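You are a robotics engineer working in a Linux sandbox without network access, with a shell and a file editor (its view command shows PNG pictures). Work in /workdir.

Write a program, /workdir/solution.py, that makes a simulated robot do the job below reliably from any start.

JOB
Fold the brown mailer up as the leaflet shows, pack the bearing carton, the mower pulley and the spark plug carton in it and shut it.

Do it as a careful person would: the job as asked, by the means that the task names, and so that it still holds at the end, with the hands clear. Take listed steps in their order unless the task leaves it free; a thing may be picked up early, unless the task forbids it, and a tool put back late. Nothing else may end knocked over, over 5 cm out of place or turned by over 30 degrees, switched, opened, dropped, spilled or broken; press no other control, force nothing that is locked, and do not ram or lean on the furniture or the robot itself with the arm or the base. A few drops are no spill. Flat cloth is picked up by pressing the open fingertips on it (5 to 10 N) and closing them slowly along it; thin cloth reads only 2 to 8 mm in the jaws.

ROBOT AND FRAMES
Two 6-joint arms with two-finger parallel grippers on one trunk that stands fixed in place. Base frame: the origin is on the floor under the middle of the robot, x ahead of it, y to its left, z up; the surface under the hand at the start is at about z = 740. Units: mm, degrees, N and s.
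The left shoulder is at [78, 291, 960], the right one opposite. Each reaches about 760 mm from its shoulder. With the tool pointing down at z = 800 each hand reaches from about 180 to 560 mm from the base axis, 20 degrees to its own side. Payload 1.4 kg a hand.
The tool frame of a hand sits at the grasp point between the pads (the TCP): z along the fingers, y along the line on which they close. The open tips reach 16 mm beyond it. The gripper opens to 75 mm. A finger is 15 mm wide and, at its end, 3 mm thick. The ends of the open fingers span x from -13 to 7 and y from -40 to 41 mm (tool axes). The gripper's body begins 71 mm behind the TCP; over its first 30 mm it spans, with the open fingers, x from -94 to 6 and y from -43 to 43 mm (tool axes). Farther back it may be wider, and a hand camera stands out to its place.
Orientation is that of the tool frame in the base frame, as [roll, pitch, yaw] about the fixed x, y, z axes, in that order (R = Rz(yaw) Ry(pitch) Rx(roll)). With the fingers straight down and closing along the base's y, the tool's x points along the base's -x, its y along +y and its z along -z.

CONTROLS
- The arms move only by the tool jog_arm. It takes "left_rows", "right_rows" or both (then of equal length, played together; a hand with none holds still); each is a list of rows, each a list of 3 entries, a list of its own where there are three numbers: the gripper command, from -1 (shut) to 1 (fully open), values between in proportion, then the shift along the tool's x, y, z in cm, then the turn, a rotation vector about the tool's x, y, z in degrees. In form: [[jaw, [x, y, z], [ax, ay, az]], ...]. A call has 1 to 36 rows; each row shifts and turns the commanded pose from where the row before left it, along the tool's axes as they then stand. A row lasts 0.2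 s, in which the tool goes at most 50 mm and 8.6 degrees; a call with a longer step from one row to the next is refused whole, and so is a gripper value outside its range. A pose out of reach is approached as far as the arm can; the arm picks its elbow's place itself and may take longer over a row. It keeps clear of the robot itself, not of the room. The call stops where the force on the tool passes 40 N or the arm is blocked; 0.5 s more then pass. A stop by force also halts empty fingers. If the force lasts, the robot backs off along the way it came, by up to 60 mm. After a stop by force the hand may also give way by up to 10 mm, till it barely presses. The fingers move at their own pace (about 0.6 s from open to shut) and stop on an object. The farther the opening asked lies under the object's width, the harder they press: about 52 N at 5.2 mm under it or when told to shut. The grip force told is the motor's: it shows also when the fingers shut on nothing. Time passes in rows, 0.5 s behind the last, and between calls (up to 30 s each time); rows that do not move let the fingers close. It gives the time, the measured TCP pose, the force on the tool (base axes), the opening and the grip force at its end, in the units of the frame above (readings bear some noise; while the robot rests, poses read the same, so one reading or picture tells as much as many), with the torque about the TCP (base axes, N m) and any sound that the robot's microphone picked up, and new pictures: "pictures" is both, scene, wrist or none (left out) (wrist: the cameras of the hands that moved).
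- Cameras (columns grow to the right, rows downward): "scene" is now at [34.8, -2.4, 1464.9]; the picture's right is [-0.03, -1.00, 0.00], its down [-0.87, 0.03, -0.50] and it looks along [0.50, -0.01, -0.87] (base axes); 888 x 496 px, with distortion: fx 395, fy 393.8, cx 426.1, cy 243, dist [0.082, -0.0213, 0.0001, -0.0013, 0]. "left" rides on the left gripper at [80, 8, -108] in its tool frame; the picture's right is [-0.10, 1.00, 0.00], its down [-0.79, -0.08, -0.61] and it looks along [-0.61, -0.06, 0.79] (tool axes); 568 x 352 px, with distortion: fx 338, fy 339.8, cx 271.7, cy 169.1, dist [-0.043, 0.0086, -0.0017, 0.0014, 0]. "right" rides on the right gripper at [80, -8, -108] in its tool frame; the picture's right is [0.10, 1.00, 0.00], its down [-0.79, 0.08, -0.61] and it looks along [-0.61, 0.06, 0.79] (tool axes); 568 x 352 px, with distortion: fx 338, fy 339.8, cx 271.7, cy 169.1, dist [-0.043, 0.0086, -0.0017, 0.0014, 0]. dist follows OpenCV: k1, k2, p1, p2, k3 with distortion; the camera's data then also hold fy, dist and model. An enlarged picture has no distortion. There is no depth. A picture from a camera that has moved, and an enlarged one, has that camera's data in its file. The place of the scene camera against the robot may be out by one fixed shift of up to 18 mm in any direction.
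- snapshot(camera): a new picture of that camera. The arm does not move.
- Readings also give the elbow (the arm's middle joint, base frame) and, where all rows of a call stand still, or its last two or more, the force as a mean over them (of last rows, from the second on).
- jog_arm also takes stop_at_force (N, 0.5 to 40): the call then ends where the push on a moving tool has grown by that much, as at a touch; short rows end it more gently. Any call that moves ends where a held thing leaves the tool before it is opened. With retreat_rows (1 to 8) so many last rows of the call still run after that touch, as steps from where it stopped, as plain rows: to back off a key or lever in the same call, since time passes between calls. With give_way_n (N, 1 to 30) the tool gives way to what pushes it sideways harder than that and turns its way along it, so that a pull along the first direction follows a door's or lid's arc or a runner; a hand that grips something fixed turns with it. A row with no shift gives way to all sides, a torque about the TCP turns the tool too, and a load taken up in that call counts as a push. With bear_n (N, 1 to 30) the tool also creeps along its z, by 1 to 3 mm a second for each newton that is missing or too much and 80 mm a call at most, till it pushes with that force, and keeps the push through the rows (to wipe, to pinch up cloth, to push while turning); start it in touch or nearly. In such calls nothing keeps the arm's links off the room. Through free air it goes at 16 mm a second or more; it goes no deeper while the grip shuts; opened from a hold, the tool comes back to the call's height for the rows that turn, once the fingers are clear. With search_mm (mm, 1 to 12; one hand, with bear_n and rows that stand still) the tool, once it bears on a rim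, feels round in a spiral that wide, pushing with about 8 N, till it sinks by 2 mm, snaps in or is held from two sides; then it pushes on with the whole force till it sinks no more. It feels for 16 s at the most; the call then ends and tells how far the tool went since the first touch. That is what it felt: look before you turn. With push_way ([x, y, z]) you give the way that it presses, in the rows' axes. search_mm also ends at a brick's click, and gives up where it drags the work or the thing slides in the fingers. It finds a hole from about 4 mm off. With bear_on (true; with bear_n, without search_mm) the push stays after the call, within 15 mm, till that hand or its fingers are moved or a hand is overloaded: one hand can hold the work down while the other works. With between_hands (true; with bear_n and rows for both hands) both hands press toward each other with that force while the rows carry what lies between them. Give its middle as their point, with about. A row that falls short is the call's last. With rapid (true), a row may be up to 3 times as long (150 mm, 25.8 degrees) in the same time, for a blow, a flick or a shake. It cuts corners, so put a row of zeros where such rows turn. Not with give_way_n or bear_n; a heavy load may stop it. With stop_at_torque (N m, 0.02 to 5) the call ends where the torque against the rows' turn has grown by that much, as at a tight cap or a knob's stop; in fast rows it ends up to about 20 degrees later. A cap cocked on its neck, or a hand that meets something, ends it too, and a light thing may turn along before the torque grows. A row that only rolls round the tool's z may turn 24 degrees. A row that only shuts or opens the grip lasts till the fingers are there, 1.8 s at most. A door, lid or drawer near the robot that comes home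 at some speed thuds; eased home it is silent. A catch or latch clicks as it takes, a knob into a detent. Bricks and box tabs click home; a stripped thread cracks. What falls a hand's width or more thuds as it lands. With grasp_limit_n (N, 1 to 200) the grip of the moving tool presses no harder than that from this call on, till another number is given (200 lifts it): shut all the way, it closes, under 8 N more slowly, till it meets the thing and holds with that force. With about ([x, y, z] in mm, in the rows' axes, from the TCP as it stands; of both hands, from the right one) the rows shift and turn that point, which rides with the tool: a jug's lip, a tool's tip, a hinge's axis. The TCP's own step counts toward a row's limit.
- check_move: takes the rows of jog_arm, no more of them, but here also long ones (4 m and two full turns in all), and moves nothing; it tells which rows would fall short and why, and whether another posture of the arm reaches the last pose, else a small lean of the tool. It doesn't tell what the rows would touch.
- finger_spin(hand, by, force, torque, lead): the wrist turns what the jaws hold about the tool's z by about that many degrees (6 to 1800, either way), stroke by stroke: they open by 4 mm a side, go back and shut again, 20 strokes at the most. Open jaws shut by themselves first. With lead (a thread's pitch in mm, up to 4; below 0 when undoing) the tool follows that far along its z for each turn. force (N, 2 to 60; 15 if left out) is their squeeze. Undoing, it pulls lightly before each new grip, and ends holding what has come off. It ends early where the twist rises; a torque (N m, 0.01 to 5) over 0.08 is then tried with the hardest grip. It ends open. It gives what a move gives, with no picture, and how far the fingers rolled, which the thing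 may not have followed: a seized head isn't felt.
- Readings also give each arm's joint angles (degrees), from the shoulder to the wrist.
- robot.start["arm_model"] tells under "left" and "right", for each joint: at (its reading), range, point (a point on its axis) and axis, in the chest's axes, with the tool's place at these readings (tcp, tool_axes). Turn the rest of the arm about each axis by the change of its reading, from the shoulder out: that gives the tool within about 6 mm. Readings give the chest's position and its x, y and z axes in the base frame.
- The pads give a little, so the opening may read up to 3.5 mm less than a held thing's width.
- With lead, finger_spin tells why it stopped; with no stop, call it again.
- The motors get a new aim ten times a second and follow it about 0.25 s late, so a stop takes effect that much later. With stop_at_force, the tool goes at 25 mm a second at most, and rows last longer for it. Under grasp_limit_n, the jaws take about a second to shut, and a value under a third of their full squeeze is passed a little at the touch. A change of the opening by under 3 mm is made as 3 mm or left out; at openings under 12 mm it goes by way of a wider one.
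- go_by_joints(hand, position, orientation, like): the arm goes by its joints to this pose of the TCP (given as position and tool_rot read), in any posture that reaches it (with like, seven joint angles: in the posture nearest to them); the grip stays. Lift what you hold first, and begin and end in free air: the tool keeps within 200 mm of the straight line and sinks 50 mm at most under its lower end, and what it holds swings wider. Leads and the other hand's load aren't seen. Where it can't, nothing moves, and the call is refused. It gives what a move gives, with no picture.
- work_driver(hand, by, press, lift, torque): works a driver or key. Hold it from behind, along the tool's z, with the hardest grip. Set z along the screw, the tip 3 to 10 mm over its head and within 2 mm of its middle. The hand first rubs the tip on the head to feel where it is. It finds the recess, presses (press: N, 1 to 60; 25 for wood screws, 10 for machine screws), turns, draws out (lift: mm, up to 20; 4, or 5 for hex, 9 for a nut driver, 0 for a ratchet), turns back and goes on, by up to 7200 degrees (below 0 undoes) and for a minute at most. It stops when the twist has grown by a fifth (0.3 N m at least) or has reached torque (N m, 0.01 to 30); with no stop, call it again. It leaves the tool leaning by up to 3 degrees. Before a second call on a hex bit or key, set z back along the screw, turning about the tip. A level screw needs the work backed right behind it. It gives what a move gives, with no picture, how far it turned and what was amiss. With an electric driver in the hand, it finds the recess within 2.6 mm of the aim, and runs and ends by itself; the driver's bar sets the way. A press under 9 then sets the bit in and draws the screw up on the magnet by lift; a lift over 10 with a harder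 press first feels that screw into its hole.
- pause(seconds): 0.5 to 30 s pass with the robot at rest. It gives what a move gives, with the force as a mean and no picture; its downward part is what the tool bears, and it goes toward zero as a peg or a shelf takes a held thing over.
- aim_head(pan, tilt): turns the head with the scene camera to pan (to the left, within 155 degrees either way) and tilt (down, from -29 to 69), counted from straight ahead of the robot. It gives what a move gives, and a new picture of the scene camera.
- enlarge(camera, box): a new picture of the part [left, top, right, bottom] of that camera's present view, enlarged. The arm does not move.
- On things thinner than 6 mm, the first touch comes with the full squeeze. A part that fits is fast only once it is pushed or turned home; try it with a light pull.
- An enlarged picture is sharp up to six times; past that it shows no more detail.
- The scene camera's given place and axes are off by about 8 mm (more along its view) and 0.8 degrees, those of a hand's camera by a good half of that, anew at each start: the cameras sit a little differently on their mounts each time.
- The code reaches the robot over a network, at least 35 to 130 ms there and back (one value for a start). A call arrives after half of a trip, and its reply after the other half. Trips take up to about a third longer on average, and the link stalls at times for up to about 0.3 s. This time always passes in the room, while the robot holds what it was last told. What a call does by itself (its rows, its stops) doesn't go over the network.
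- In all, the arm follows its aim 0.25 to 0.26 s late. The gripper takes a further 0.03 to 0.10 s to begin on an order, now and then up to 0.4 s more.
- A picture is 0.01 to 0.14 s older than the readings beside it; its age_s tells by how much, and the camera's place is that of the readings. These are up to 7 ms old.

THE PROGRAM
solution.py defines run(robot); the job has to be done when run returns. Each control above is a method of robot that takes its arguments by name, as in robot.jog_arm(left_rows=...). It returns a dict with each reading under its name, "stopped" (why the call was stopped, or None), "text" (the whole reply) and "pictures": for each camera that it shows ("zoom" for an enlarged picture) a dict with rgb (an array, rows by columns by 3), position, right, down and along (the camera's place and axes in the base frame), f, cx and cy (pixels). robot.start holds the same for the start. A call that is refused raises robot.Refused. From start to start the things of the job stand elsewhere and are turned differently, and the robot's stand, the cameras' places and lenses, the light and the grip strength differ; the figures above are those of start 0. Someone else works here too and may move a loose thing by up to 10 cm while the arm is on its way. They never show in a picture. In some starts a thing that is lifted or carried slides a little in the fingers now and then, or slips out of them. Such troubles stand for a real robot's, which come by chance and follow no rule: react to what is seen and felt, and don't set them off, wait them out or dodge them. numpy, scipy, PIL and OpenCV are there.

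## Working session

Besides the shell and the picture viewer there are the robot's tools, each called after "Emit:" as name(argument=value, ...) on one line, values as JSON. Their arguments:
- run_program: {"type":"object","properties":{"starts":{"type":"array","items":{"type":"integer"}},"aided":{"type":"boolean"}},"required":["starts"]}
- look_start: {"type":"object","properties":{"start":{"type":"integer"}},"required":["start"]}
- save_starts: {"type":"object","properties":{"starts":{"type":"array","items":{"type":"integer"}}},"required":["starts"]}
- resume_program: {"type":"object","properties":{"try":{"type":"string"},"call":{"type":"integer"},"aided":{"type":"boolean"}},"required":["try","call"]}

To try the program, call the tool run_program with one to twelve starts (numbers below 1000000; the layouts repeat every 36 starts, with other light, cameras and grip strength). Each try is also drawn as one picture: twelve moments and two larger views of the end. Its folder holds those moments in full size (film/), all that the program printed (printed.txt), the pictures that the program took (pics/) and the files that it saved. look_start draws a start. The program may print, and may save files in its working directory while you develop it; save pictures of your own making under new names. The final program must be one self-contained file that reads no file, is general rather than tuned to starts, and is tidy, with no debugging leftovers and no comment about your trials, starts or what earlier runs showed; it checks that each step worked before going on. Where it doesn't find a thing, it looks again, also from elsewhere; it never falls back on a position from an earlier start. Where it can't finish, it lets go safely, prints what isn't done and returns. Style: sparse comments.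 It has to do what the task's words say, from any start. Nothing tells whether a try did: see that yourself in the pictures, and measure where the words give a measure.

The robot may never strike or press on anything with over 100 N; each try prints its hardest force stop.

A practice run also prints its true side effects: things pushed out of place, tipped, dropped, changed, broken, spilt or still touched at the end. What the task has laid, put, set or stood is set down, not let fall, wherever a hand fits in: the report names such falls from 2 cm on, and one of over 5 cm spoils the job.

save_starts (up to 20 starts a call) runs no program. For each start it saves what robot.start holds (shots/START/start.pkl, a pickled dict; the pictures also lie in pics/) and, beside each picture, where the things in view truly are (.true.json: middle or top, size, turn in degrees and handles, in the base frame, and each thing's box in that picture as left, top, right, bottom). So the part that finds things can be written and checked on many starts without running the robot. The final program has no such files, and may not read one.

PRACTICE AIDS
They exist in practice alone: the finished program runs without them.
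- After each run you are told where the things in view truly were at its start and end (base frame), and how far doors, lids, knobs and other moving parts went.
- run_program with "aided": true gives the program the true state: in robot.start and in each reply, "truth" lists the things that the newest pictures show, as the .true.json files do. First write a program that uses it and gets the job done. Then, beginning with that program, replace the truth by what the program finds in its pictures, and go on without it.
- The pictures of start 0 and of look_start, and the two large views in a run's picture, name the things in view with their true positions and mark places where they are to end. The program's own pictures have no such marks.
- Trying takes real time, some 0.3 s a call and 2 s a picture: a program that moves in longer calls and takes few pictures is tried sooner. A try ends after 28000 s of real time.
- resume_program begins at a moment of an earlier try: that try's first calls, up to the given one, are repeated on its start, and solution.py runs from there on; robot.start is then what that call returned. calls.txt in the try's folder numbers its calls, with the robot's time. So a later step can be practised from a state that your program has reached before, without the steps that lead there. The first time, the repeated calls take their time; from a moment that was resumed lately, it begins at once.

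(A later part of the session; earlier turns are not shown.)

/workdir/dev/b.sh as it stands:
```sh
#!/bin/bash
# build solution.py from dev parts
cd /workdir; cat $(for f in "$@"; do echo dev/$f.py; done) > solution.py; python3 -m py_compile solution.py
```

```bash
cd /workdir && wc -l src/*.py && cat src/b.sh
```

```text
    45 src/card.py
   344 src/core.py
    46 src/dbg.py
   631 src/job.py
     3 src/m1.py
     7 src/m2.py
    14 src/m3.py
    10 src/m4.py
     1 src/r.py
   253 src/see.py
  1354 total
#!/bin/bash
# b.sh [main]  -> debug build with the given main file; b.sh final -> final build
cd /workdir/src
if [ "$1" = final ]; then cat core.py card.py see.py job.py main.py | grep -v '#D$' > ../solution.py
else cat core.py card.py see.py job.py dbg.py $(for f in "${@:-main}"; do echo $f.py; done) > ../solution.py; fi
python3 -m py_compile ../solution.py
```

```bash
cd /workdir && cat src/core.py
```

```text
"""Fold the roll-end mailer, pack three things in it and shut it."""
import re

import cv2
import numpy as np
from scipy.optimize import least_squares
from scipy.spatial.transform import Rotation

HANDS = ('left', 'right')
TABLE = 740.0
TIP = np.array([2.0, 0.0, 16.0])


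class Failed(Exception):
    pass


# ---------------------------------------------------------------- geometry

def sind(a):
    return np.sin(np.radians(a))


def cosd(a):
    return np.cos(np.radians(a))


def wrap(a):
    return (a + 180) % 360 - 180


def norm(v):
    return float(np.linalg.norm(v))


def capped(v, limit):
    return v * min(1.0, limit / max(norm(v), 1e-9))


def rotv(v):
    return cv2.Rodrigues(np.radians(np.asarray(v, float)))[0]


def rvec(R):
    return np.degrees(Rotation.from_matrix(R).as_rotvec())


def rx(a):
    return rotv([a, 0, 0])


def ry(a):
    return rotv([0, a, 0])


def rz(a):
    return rotv([0, 0, a])


def pose(p, R=np.eye(3)):
    T = np.eye(4)
    T[:3, :3], T[:3, 3] = R, p
    return T


def inv(T):
    return pose(-T[:3, :3].T @ T[:3, 3], T[:3, :3].T)


def apply(T, p):
    return np.asarray(p, float) @ T[:3, :3].T + T[:3, 3]


def about(p, R):
    return pose(p - R @ np.asarray(p, float), R)


def up(z):
    return pose([0, 0, z])


def back(d):
    return pose([0, 0, -d])


def nudge(x):
    return pose(x[:3], rotv(x[3:6]))


def lerp(A, B, t):
    return pose(A[:3, 3] + t * (B[:3, 3] - A[:3, 3]), A[:3, :3] @ rotv(t * rvec(A[:3, :3].T @ B[:3, :3])))


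def gap(A, B):
    return norm(B[:3, 3] - A[:3, 3]), norm(rvec(A[:3, :3].T @ B[:3, :3]))


def on_table(x, y, yaw):
    return pose([x, y, TABLE], rz(yaw))


def yaw_of(T):
    return float(np.degrees(np.arctan2(T[1, 0], T[0, 0])))


def tool(tip, along, camera, offset=0.0):
    """Tool pose that has its fingertips (or a point beside them) at tip."""
    z = np.asarray(along, float) / norm(along)
    x = camera - z * (z @ camera)
    x /= norm(x)
    R = np.c_[x, np.cross(z, x), z]
    return pose(tip - R @ (TIP + [0, offset, 0]), R)


def sided(hand, T):
    """Poses are written for the right hand and mirrored for the left."""
    return T if hand == 'right' else np.diag([-1.0, 1, 1, 1]) @ T @ np.diag([1.0, -1, 1, 1])


def other(hand):
    return 'left' if hand == 'right' else 'right'


# ---------------------------------------------------------------- arm model

LOW = np.array([-145, -85, 25, -85, 9, -114.0])
HIGH = np.array([170, 115, 172, 85, 171, 114.0])
STIFFNESS = np.radians([80, 80, 80, 10, 10, 10.0]) * 1000
FLANGE = np.array([[0, 0, 1], [0, 1, 0], [-1, 0, 0.0]])
FOREARM = np.hypot(245, 60)
HULL = np.array([[x, y, z] for z in (-70, -100) for x in (-94, 6) for y in (-45, 45)]
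                + [[100, 0, -102], [100, 0, -134], [-90, 0, -166], [2, 0, -166]], float)


def forward(hand, q):
    s = 1 if hand == 'left' else -1
    R = rz(-s * q[0])
    p = np.array([60, 300 * s, 960.0]) + R @ [20, 0, 0]
    for turn, link in ((q[1], [0, 0, 264]), (q[2] - 90, [245, 0, 60]), (q[3], [74, 0, 0])):
        R = R @ ry(turn)
        p = p + R @ link
    R = R @ rz(s * (q[4] - 90)) @ rx(-s * q[5])
    return pose(p + R @ [166.3, 0, -44], R @ FLANGE)


def joints(hand, T):
    s = 1 if hand == 'left' else -1
    d = apply(T, [-44, 0, -166.3]) - [60, 300 * s, 960]
    heading = np.degrees(np.arctan2(d[1], d[0]))
    N = rz(-heading) @ T[:3, :3] @ FLANGE.T
    yaw = np.degrees(np.arcsin(np.clip(N[1, 0], -1, 1)))
    pitch = (np.degrees(np.arctan2(-N[2, 0], N[0, 0])) + 120) % 360 - 120
    N = (ry(pitch) @ rz(yaw)).T @ N
    c = rz(-heading) @ d - [20, 0, 0] - ry(pitch) @ [74, 0, 0]
    bend = np.arccos(np.clip((c[0] ** 2 + c[2] ** 2 - 264 ** 2 - FOREARM ** 2) / (528 * FOREARM), -1, 1))
    q1 = np.degrees(np.arctan2(c[0], c[2]) - np.arctan2(FOREARM * np.sin(bend), 264 + FOREARM * np.cos(bend)))
    q2 = np.degrees(bend + np.arctan2(60, 245))
    return np.array([-s * heading, q1, q2, pitch - q1 - q2 + 90, 90 + s * yaw,
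                     -s * np.degrees(np.arctan2(N[2, 1], N[1, 1]))])


def margin(hand, T):
    q = joints(hand, T)
    return float(min((q - LOW).min(), (HIGH - q).min()))


def ease(hand, T):
    """The least of what the joints have left, in degrees, and of the room to chest and table, in mm."""
    x, y, z = apply(T, HULL).T
    return min(margin(hand, T), np.max([x - 165, np.abs(y) - 440, z - 905], 0).min(), z.min() - TABLE - 12)


def sag(q):
    """Degrees by which the gears give under the arm's own weight."""
    wrist = 1.5 * cosd(q[1] + q[2] + q[3] - 90)
    elbow = wrist + 4.9 * cosd(q[1] + q[2] - 104)
    return np.array([0, 0.07 * (elbow + 8.5 * sind(q[1])), 0.09 * elbow, 0.45 * wrist, 0, 0])


def nearest(hand, T, last=None, shift=0.0):
    """Joint angles that come nearest to T within the limits and without a leap from last."""
    q, low, high = joints(hand, T), LOW + shift, HIGH + shift
    if (q > low).all() and (q < high).all() and (last is None or np.abs(q - last).max() < 25):
        return q
    start = np.clip(q if last is None else last, low + 0.1, high - 0.1)

    def miss(q):
        U = forward(hand, q)
        return np.r_[apply(U - T, TIP), 0.8 * rvec(U[:3, :3].T @ T[:3, :3]), 0.15 * (q - start)]
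    return least_squares(miss, start, bounds=(low, high), max_nfev=20).x


def loaded(hand, T, force, at=TIP):
    """The command under which the soft arm stands at T while it exerts force."""
    q = nearest(hand, T)
    U = forward(hand, q)
    lever = np.array([apply(forward(hand, q + d) - U, at) for d in np.eye(6) * 0.01]) * np.degrees(100)
    return forward(hand, q + lever @ force / STIFFNESS) @ inv(U) @ T


# ---------------------------------------------------------------- motion

class Arms:
    """Plays paths of (true pose, opening in mm), allowing for the joints' offsets and lag."""

    def __init__(self, robot):
        self.robot, self.reply = robot, dict(robot.start)
        self.zero = {h: np.zeros(6) for h in HANDS}
        self.trim = {h: np.zeros(3) for h in HANDS}
        self.sent = {h: (self.angles(h), self.reading(h)) for h in HANDS}
        self.jaws = {h: self.width(h) for h in HANDS}
        self.clicks = 0

    def reading(self, hand):
        turn = Rotation.from_euler('xyz', self.reply[hand + '_tool_rot'], degrees=True)
        return pose(self.reply[hand + '_position'], turn.as_matrix())

    def angles(self, hand):
        return np.delete(self.reply[hand + '_joint angles'], 2)

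    def width(self, hand):
        return self.reply[hand + '_grip_width']

    def true(self, hand, q):
        return q + self.zero[hand] + sag(q)

    def pose(self, hand):
        return forward(hand, self.true(hand, self.angles(hand)))

    def tip(self, hand):
        return apply(self.pose(hand), TIP)

    def wanted(self, hand):
        return self.true(hand, self.sent[hand][0])

    def aim(self, hand):
        return pose(-self.trim[hand]) @ forward(hand, self.wanted(hand))

    def call(self, name, **args):
        reply = getattr(self.robot, name)(**args)
        self.reply.update(reply)
        self.clicks += sum(line.count('click') for line in reply['text'].split('\n') if line.startswith('heard'))
        return reply

    def wait(self, seconds):
        self.call('pause', seconds=seconds)

    def drive(self, steps, **options):
        """Runs steps of {hand: (joint command, opening)}. Returns False if it could not go all the way."""
        setbacks = 0
        while steps and setbacks < 6:
            batch, passed, last = [], [], {h: self.sent[h][0] for h in HANDS}
            for i, step in enumerate(steps):
                if len(batch) >= 36 or step.keys() != steps[0].keys():
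                    break
                gaps = [gap(forward(h, last[h]), forward(h, q)) for h, (q, _) in step.items()]
                n = int(max(max(d / 44, a / 8) for d, a in gaps)) + 1
                for k in range(1, n + 1):
                    batch.append({h: (last[h] + (q - last[h]) * k / n, jaws) for h, (q, jaws) in step.items()})
                    passed.append(i + (k == n))
                last.update({h: q for h, (q, _) in step.items()})
            batch, sent = batch[:36], [dict(self.sent)]
            rows = {h + '_rows': [] for h in batch[0]}
            for step in batch:
                sent.append({**sent[-1], **{h: (q, forward(h, q)) for h, (q, _) in step.items()}})
                for h, (_, self.jaws[h]) in step.items():
                    D = inv(sent[-2][h][1]) @ sent[-1][h][1]
                    rows[h + '_rows'].append([float(np.clip(self.jaws[h] / 37.5 - 1, -1, 1)),
                                              capped(D[:3, 3] / 10, 4.99).tolist(), capped(rvec(D[:3, :3]), 8.59).tolist()])
            reply = self.call('jog_arm', **rows, **options)
            done, self.sent = len(batch), sent[-1]
            short = re.search(r'can: rows? (\d+)', reply['text'])
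            if reply['stopped']:
                held = {h: (self.sent[h][0], self.jaws[h]) for h in HANDS}
                self.sent = {h: (self.angles(h), self.reading(h)) for h in HANDS}
                row = re.search(r'row (\d+)', reply['stopped'])
                if 'left the tool' not in reply['stopped'] or not row:
                    return False
                steps, setbacks = steps[([0] + passed)[int(row[1]) - 1]:], setbacks + 1
                steps, done = [{**held, **steps[0]}] + steps[1:], 0
            elif short:
                done, setbacks = int(short[1]), setbacks + 1
                self.sent = {h: sent[done - (h + ' hand out of reach' in reply['text'])][h] for h in HANDS}
                done = min(done + 2, len(batch))
            steps = steps[([0] + passed)[done]:]
        return not steps

    def play(self, paths, **options):
        count, steps, last = max(map(len, paths.values())), [], {h: self.wanted(h) for h in paths}
        for i in range(count):
            steps.append({})
            for h, path in paths.items():
                T, jaws = path[min(i, len(path) - 1)]
                q = last[h] = nearest(h, pose(self.trim[h]) @ T, last[h], self.zero[h])
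                steps[-1][h] = q - self.zero[h] - sag(q - self.zero[h]), jaws
        return self.drive(steps, **options)

    def line(self, hand, goals, jaws=None, mm=35, deg=7):
        A, path = self.aim(hand), []
        for B in goals if isinstance(goals, list) else [goals]:
            d, a = gap(A, B)
            n = int(max(d / mm, a / deg)) + 1
            path += [(lerp(A, B, (i + 1) / n), self.jaws[hand] if jaws is None else jaws) for i in range(n)]
            A = B
        return path

    def move(self, goals, jaws=None, mm=35, deg=7, **options):
        return self.play({h: self.line(h, T, jaws, mm, deg) for h, T in goals.items()}, **options)

    def travel(self, goals, jaws=None, settle=True, **options):
        """Through free air: the tips go straight, the wrist turns the way that its joints allow."""
        paths = {}
        for h, stops in goals.items():
            A, qa, paths[h] = self.aim(h), self.wanted(h), []
            self.trim[h] = np.zeros(3)
            for B in stops if isinstance(stops, list) else [stops]:
                qb = nearest(h, B, None, self.zero[h])
                B = forward(h, qb)
                n = int(max(gap(A, B)[0] / 38, norm((qb - qa)[3:]) / 7.5)) + 1
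                for t in np.linspace(0, 1, n + 1)[1:]:
                    R = forward(h, qa + t * (qb - qa))[:3, :3]
                    tip = apply(A + t * (B - A), TIP)
                    paths[h].append((pose(tip - R @ TIP, R), self.jaws[h] if jaws is None else jaws))
                A, qa = B, qb
        done = self.play(paths, **options)
        if done and settle:
            self.settle(goals)
        return done

    def settle(self, hands):
        """Takes out the lag of hands that rest in free air; later paths keep the correction."""
        for _ in range(2):
            paths = {}
            for h in hands:
                T = self.aim(h)
                lag = apply(T, TIP) - self.tip(h)
                if norm(lag) > 1.5:
                    self.trim[h] = capped(self.trim[h] + 0.8 * lag, 14)
                    paths[h] = [(T, self.jaws[h])]
            if paths:
                self.play(paths)

    def grip(self, hands, jaws=0.0, rows=3, **options):
        return self.drive([{h: (self.sent[h][0], jaws) for h in hands}] * rows, **options)
```

```bash
cd /workdir && cat src/card.py src/see.py
```

```text
# ---------------------------------------------------------------- the mailer
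# Its frame: u to the right, v towards the lid, w up, from the middle of its floor.

def both_sides(half):
    return half + [(-u, v) for u, v in half[::-1]]


def panels():
    """name: (parent, point on the crease, axis of the crease, outline on the flat blank)"""
    ear = [(105, 70), (163, 70), (167.3, 74.4), (167.3, 115.5), (142, 129.3), (105, 132)]
    wing = [(97, 136.3), (106.5, 137.6), (115, 141.6), (124.6, 148.9), (136.8, 162.4), (147, 177.2),
            (154.6, 191.4), (154.6, 235.5), (97, 256)]
    inner = [(182.1, -64), (247.3, -60.7), (247.3, -50), (250.5, -47), (250.5, -23), (247.3, -20.5),
             (247.3, 20.5), (250.5, 23), (250.5, 47), (247.3, 50), (247.3, 60.7), (182.1, 64)]
    out = {
        'floor': (None, None, None, both_sides([(108.2, -66.5), (108.2, 66.5)])),
        'front': ('floor', (0, -66.5), (-1, 0),
                  both_sides([(3, -122.5), (8, -126), (11, -133.2), (105, -133.2), (105, -66.5)])),
        'back': ('floor', (0, 66.5), (1, 0), both_sides([(105, 66.5), (105, 133.2)])),
        'lid': ('back', (0, 133.2), (1, 0), both_sides([(97, 133.2), (97, 263)])),
        'tuck': ('lid', (0, 263), (1, 0),
                 both_sides([(92.3, 263), (92.3, 301), (90.5, 310), (86, 316.5), (79, 321), (70, 322.7)]))}
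    for hand, s in zip(HANDS, (-1, 1)):
        for name, parent, crease, outline in (
                ('front ear', 'front', 105, [(u, -v) for u, v in ear]),
                ('back ear', 'back', 105, ear),
                ('wing', 'lid', 97, wing),
                ('outer', 'floor', 108.2, [(108.2, -67.5), (175.3, -67.5), (175.3, 67.5), (108.2, 67.5)]),
                ('top', hand + ' outer', 175.3, [(175.3, -64.3), (182.1, -64), (182.1, 64), (175.3, 64.3)]),
                ('inner', hand + ' top', 182.1, inner)):
            out[f'{hand} {name}'] = (parent, (s * crease, 0), (0, -s), [(s * u, v) for u, v in outline])
    return out


PANELS = panels()


def place(name, folds):
    """Takes points of a panel from the flat blank to the folded mailer."""
    parent, point, axis, _ = PANELS[name]
    if parent is None:
        return np.eye(4)
    return place(parent, folds) @ about([*point, 1.5], rotv(np.array([*axis, 0]) * folds.get(name, 0)))
# ---------------------------------------------------------------- sight

CELL = 4.0
GRID = np.stack(np.meshgrid(np.arange(0, 1000, CELL), np.arange(-800, 800, CELL), indexing='ij'), -1)


def ramp(x, low, high):
    return np.clip((x - low) / (high - low), 0, 1)


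def sample(image, pixels):
    flat = pixels.reshape(-1, 2).astype(np.float32)
    flat = np.r_[flat, np.zeros((256 - len(flat) % 256, 2), np.float32)].reshape(-1, 256, 2)
    return cv2.remap(image, flat, None, cv2.INTER_LINEAR).ravel()[:pixels.size // 2].reshape(pixels.shape[:-1])


class View:
    """A picture without distortion, its camera, and what each pixel looks like."""

    def __init__(self, picture):
        axes = np.c_[picture['right'], picture['down'], picture['along']]
        self.pose = pose(picture['position'], Rotation.from_matrix(axes).as_matrix())
        self.focus = np.array([picture['f'], picture.get('fy', picture['f'])])
        self.centre = np.array([picture['cx'], picture['cy']])
        K = np.diag([*self.focus, 1.0])
        K[:2, 2] = self.centre
        self.rgb = cv2.undistort(picture['rgb'], K, np.array(picture.get('dist', np.zeros(5)), float))
        r, g, b = cv2.split(np.log(cv2.GaussianBlur(self.rgb.astype(np.float32), (0, 0), 0.7) + 8))
        # Colours are told by how they differ from the green table's, whatever the light.
        green = (r - g < 0.02) & (g - b > 0.05) & (g > 3.9)
        usual = [np.median(c[green]) for c in (r - g, g - b, g)] if green.sum() > 2000 else [-0.07, 0.19, 4.8]
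        red, yellow, light = self.red, self.yellow, self.light = r - g - usual[0], g - b - usual[1], g - usual[2]
        self.golden = ramp(yellow - red, 0.25, 0.4) * ramp(light, -1.2, -0.8)
        self.blue = ramp(yellow, -0.3, -0.45)
        self.pale = np.maximum(ramp(yellow - 0.3 * red, -0.08, -0.14) * ramp(light, -0.8, -0.4),
                               ramp(light, 0.4, 0.55) * ramp(yellow, 0.0, -0.05))
        self.table = ramp(red, 0.2, 0.06) * ramp(yellow, -0.2, -0.1) * ramp(light, -1.7, -1.3) * (1 - self.golden)
        self.card = (ramp(red, 0.06, 0.2) * ramp(yellow - np.maximum(0, 0.6 * red - 0.15), -0.04, 0.05)
                     * ramp(yellow - red, 0.35, 0.25) * ramp(light, -1.4, -1.0))
        self.behind = np.maximum(self.table, ramp(light, 0.2, 0.35) * ramp(yellow, 0.06, 0.0))

    def showing(self, name):
        """How much each pixel looks like the named thing, and like what lies round it."""
        near_blue = cv2.dilate(cv2.blur(self.blue, (3, 3)), np.ones((int(self.focus[0] / 20),) * 2))
        own = {SPARK: self.golden, BEARING: np.maximum(self.blue, self.pale * near_blue),
               PULLEY: self.pale * (1 - near_blue)}[name]
        return own, np.maximum(self.table, self.card) * (1 - own)

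    def project(self, points, camera=None):
        p = apply(inv(self.pose if camera is None else camera), points)
        return p[..., :2] / np.maximum(p[..., 2:], 15) * self.focus + self.centre

    def from_above(self, image, z=TABLE):
        return sample(image, self.project(np.dstack([GRID, np.full(GRID.shape[:2], z)])))

    def cast(self, points, z=TABLE):
        """Where points seem to lie on the level z, in cells of the grid."""
        eye = self.pose[:3, 3]
        return ((eye + (points - eye) * (z - eye[2]) / (points[:, 2:] - eye[2]))[:, :2] - GRID[0, 0])[:, ::-1] / CELL


def dotted(outline, step=5.0):
    corners = np.array(outline, float)
    return np.concatenate([np.linspace(a, b, int(norm(b - a) / step) + 2)[:-1]
                           for a, b in zip(corners, np.roll(corners, -1, 0))])


def slab(outline, heights, step=5.0):
    dots = dotted(outline, step)
    return np.array([np.c_[dots, np.full(len(dots), w)] for w in heights])


RIMS = {name: slab(panel[3], (0.0, 3.0)) for name, panel in PANELS.items()}
CUTS = np.cumsum([len(ring) for rings in RIMS.values() for ring in rings])[:-1]
CUT_EDGES = {'front': [(-95, -133.2), (95, -133.2)], 'tuck': [(-70, 322.7), (70, 322.7)],
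             'front ear': [(112, -131.5), (142, -129.3), (167.3, -115.5)],
             'back ear': [(112, 131.5), (142, 129.3), (167.3, 115.5)], 'wing': [(102, 254.2), (154.6, 235.5)]}


def prism(outline, height):
    rings = slab(outline, np.linspace(0, height, 5), 2.5)
    return rings.reshape(-1, 3), np.arange(1, 5) * rings.shape[1]


def oblong(a, b):
    return [(-a, -b), (a, -b), (a, b), (-a, b)]


SPARK, BEARING, PULLEY = 'spark plug carton', 'bearing carton', 'mower pulley'
SHAPES = {SPARK: prism(oblong(42, 15), 18), BEARING: prism(oblong(27, 27), 16),
          PULLEY: prism([(27 * cosd(a), 27 * sind(a)) for a in range(0, 360, 15)], 16)}
ALIKE = {SPARK: 180, BEARING: 90, PULLEY: 10}


def rims(folds):
    """Dots round both faces of all panels, in the mailer's frame."""
    return np.concatenate([apply(place(name, folds), rings).reshape(-1, 3) for name, rings in RIMS.items()])


def shadow(dots, cuts, shape):
    mask = np.zeros(shape, np.uint8)
    for ring in np.split(np.int32(np.clip(dots, -5000, 5000) * 8), cuts):
        cv2.fillPoly(mask, [ring], 1, shift=3)
    return mask


def stencil(dots, cuts, band):
    """+1 inside the outline and -1 in a band round it, and the cell of its corner."""
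    corner = np.floor(dots.min(0)) - band - 1
    mask = shadow(dots - corner, cuts, tuple(np.int32(dots.max(0) - corner)[::-1] + band + 2))
    wide = cv2.dilate(mask, cv2.getStructuringElement(cv2.MORPH_ELLIPSE, (2 * band + 1,) * 2))
    return np.float32(2.0 * mask - wide), corner


def search(view, image, dots, cuts, start, turns, reach, band=5, z=TABLE):
    """The pose near start at which the outline of dots covers most of image, and how well (up to 1)."""
    above, best = view.from_above(image, z), (start, -1.0)
    for turn in turns:
        T = start @ pose([0, 0, 0], rz(turn))
        kernel, corner = stencil(view.cast(apply(T, dots), z), cuts, band)
        score = cv2.filter2D(above, -1, kernel, anchor=(0, 0), borderType=cv2.BORDER_CONSTANT) / np.abs(kernel).sum()
        shift = GRID - GRID[0, 0] - corner[::-1] * CELL
        score[(np.abs(shift) > reach).any(-1)] = -1
        cell = np.unravel_index(score.argmax(), score.shape)
        if score[cell] > best[1]:
            best = pose([*shift[cell], 0]) @ T, float(score[cell])
    return best


def match(inner, outer, dots, cuts, reach):
    """Pairs dots on the drawn outline with edges from inner to outer: (which, normals, places, dots in sight)."""
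    mask = np.float32(shadow(dots, cuts, inner.shape))
    way = np.concatenate([np.roll(ring, -1, 0) - np.roll(ring, 1, 0) for ring in np.split(dots, cuts)])
    normal = way[:, ::-1] * [1, -1] / (np.linalg.norm(way, axis=1, keepdims=True) + 1e-6)
    side = sample(mask, dots - 1.6 * normal) - sample(mask, dots + 1.6 * normal)
    normal *= np.sign(side)[:, None]
    framed = (dots > 4).all(1) & (dots < np.array(mask.shape[::-1]) - 5).all(1)
    index = np.flatnonzero((np.abs(side) > 0.75) & framed & (sample(mask, dots + 5 * normal) < 0.1))
    steps = np.arange(-reach - 5, reach + 5.1, 0.5)
    line = dots[index, None] + steps[:, None] * normal[index, None]
    a, b = sample(inner, line).cumsum(1), sample(outer, line).cumsum(1)
    score = (a[:, 10:-10] - a[:, :-20] + b[:, 20:] - b[:, 10:-10]) / 20
    best = np.argmax(score - 0.15 * np.abs(steps[10:-10]) / reach, 1)
    good = (score[np.arange(len(index)), best] > 0.68) & (best > 0) & (best < score.shape[1] - 1)
    places = (dots[index] * normal[index]).sum(1) + steps[10 + best] + 0.25
    in_sight = (a + b)[:, -1] > 0.6 * len(steps)
    return index[good], normal[index][good], places[good], (good | in_sight).sum()


def align(images, draw, cuts, spread, reaches=(24, 16, 10, 6, 4, 3)):
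    """The x for which draw(x), dots for each (inner, outer) image, lies on the edges, and the share that does."""
    spread = np.asarray(spread, float)
    x = np.zeros(len(spread))
    for reach in reaches:
        pairs = [match(*image, dots, cuts, reach) for image, dots in zip(images, draw(x))]

        def miss(x):
            return np.concatenate([(dots[i] * n).sum(1) - p for dots, (i, n, p, _) in zip(draw(x), pairs)])
        first = miss(x)
        J = np.array([(miss(x + d) - first) / 0.1 for d in np.eye(len(x)) * 0.1]).T
        step = np.zeros(len(x))
        for soft in reach / np.array([1, 2, 3, 3, 3]):
            weight = 0.1 / (1 + ((first + J @ step) / soft) ** 2) ** 2 / max(soft / 2, 1)
            step = -np.linalg.solve(J.T * weight @ J + np.diag(spread ** -2), J.T * weight @ first + x / spread ** 2)
        x = x + step
    return x, (np.abs(miss(x)) < 2).sum() / max(len(draw(x)[0]) / 20, sum(p[3] for p in pairs))


def unfold(view, M, folds, creases):
    """Tries each crease through its range for the outline that covers most card and least else."""
    image = cv2.blur(view.card - view.behind, (3, 3))[1::3, 1::3]

    def cover(angles):
        return (image * shadow(view.project(apply(M, rims(angles))) / 3, CUTS, image.shape)).sum()
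    for name in creases:
        options = [{**folds, name: a} for a in range(-20, 150, 8)]
        best = max(options, key=cover)
        folds = best if cover(best) > 1.01 * cover(folds) else folds
    return folds


def fluted(view, M, folds, name, angles):
    """The angle at which a panel's cut edge lies best on the dashes of the flutes, and how clear they are."""
    corners = np.array(CUT_EDGES[name.split(' ', 1)[-1] if name.startswith(HANDS) else name], float)
    line = np.concatenate([np.linspace(a, b, int(norm(b - a))) for a, b in zip(corners, corners[1:])])
    line = np.c_[line * [-1 if name.startswith('left') else 1, 1], np.full(len(line), 1.5)]
    pixels = view.project(np.array([apply(M @ place(name, {**folds, name: a}), line) for a in angles]))
    light, card = sample(view.light, pixels), sample(cv2.blur(view.card, (5, 5)), pixels) > 0.25
    dashes = np.minimum(np.abs(light[:, 3:] - light[:, :-3]), 0.5) * card[:, 3:] * card[:, :-3]
    score = cv2.GaussianBlur(dashes.mean(1)[:, None], (1, 0), 0, sigmaY=1.5)
    return float(angles[score.argmax()]), float(score.max())


def spot(view, name, near=None, reach=130):
    """The likeliest pose of a thing, anywhere or near a pose, and how well it fits."""
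    own, around = view.showing(name)
    start, reach = (on_table(450, 0, 0), [300, 640]) if near is None else (near, reach)
    return search(view, own - around, *SHAPES[name], start, range(0, ALIKE[name], 10), reach, 3)


def trace(view, name, T):
    """A thing's pose, made to fit its edges, and the share of them that do."""
    dots, cuts = SHAPES[name]

    def moved(x):
        return T @ pose([*x[:2], 0], rz(x[2]))
    x, share = align([view.showing(name)], lambda x: [view.project(apply(moved(x), dots))], cuts,
                     [10, 10, 10], np.array([8, 6, 4, 3]) * max(1, view.focus[0] / 900))
    return moved(x), share


def fingertips(views):
    """Pixels of the two open fingertips, which stay dark in all of a hand's pictures."""
    _, labels, stats, _ = cv2.connectedComponentsWithStats(np.uint8(np.max([v.rgb.max(2) for v in views], 0) < 100))
    dark, middle, tips = (stats[:, 4] > 3000)[labels] & (labels > 0), int(views[0].centre[0]), []
    for left in (middle - 135, middle + 30):
        rows, columns = np.nonzero(dark[70:, left:left + 105])
        if not len(rows):
            raise Failed('the hand cameras do not show the fingers')
        top = rows < rows.min() + 3
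        tips.append([left + columns[top].mean(), 68.5 + rows[top].mean()])
    return np.array(tips)


def calibrate(scene, shots, M):
    """Fits the flat blank's pose, the scene camera, and each hand's camera and joint offsets to all pictures.

    shots[hand] lists (view, joint readings, tool reading).
    """
    ends, flat, mounts = np.array([[3.3, -39.3, 16], [3.3, 39.3, 16]]), rims({}), {}
    for h in HANDS:
        views = [s[0] for s in shots[h]]
        nominal = inv(shots[h][0][2]) @ views[0].pose
        nominal[:3, 3] = np.mean([(inv(T) @ v.pose)[:3, 3] for v, _, T in shots[h]], 0)
        tips = fingertips(views)
        fit = least_squares(lambda x: (views[0].project(ends, nominal @ pose(x)) - tips).ravel(), np.zeros(3))
        mounts[h] = nominal @ pose(fit.x)

    def unpack(x):
        hands = {h: (y[:6], pose(y[6:9]) @ about(TIP, rotv(y[9:])) @ mounts[h]) for h, y in zip(HANDS, x[9:].reshape(2, 12))}
        return M @ pose([*x[:2], 0], rz(x[2])), nudge(x[3:9]), hands

    def draw(x):
        blank, fix, hands = unpack(x)
        dots = apply(blank, flat)
        return [scene.project(dots, scene.pose @ fix)] + [
            v.project(dots, forward(h, q + hands[h][0] + sag(q)) @ hands[h][1]) for h in HANDS for v, q, _ in shots[h]]
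    views = [scene] + [s[0] for h in HANDS for s in shots[h]]
    spread = [30, 30, 3, 12, 12, 16, 0.8, 0.8, 0.8] + 2 * [1, 1, 1.2, 3, 3, 4, 0.4, 0.4, 0.4, 0.5, 0.5, 0.5]
    x, share = align([(v.card, v.behind) for v in views], draw, CUTS, spread, (50, 40, 30, 20, 12, 8, 5, 4))
    return *unpack(x), share
```

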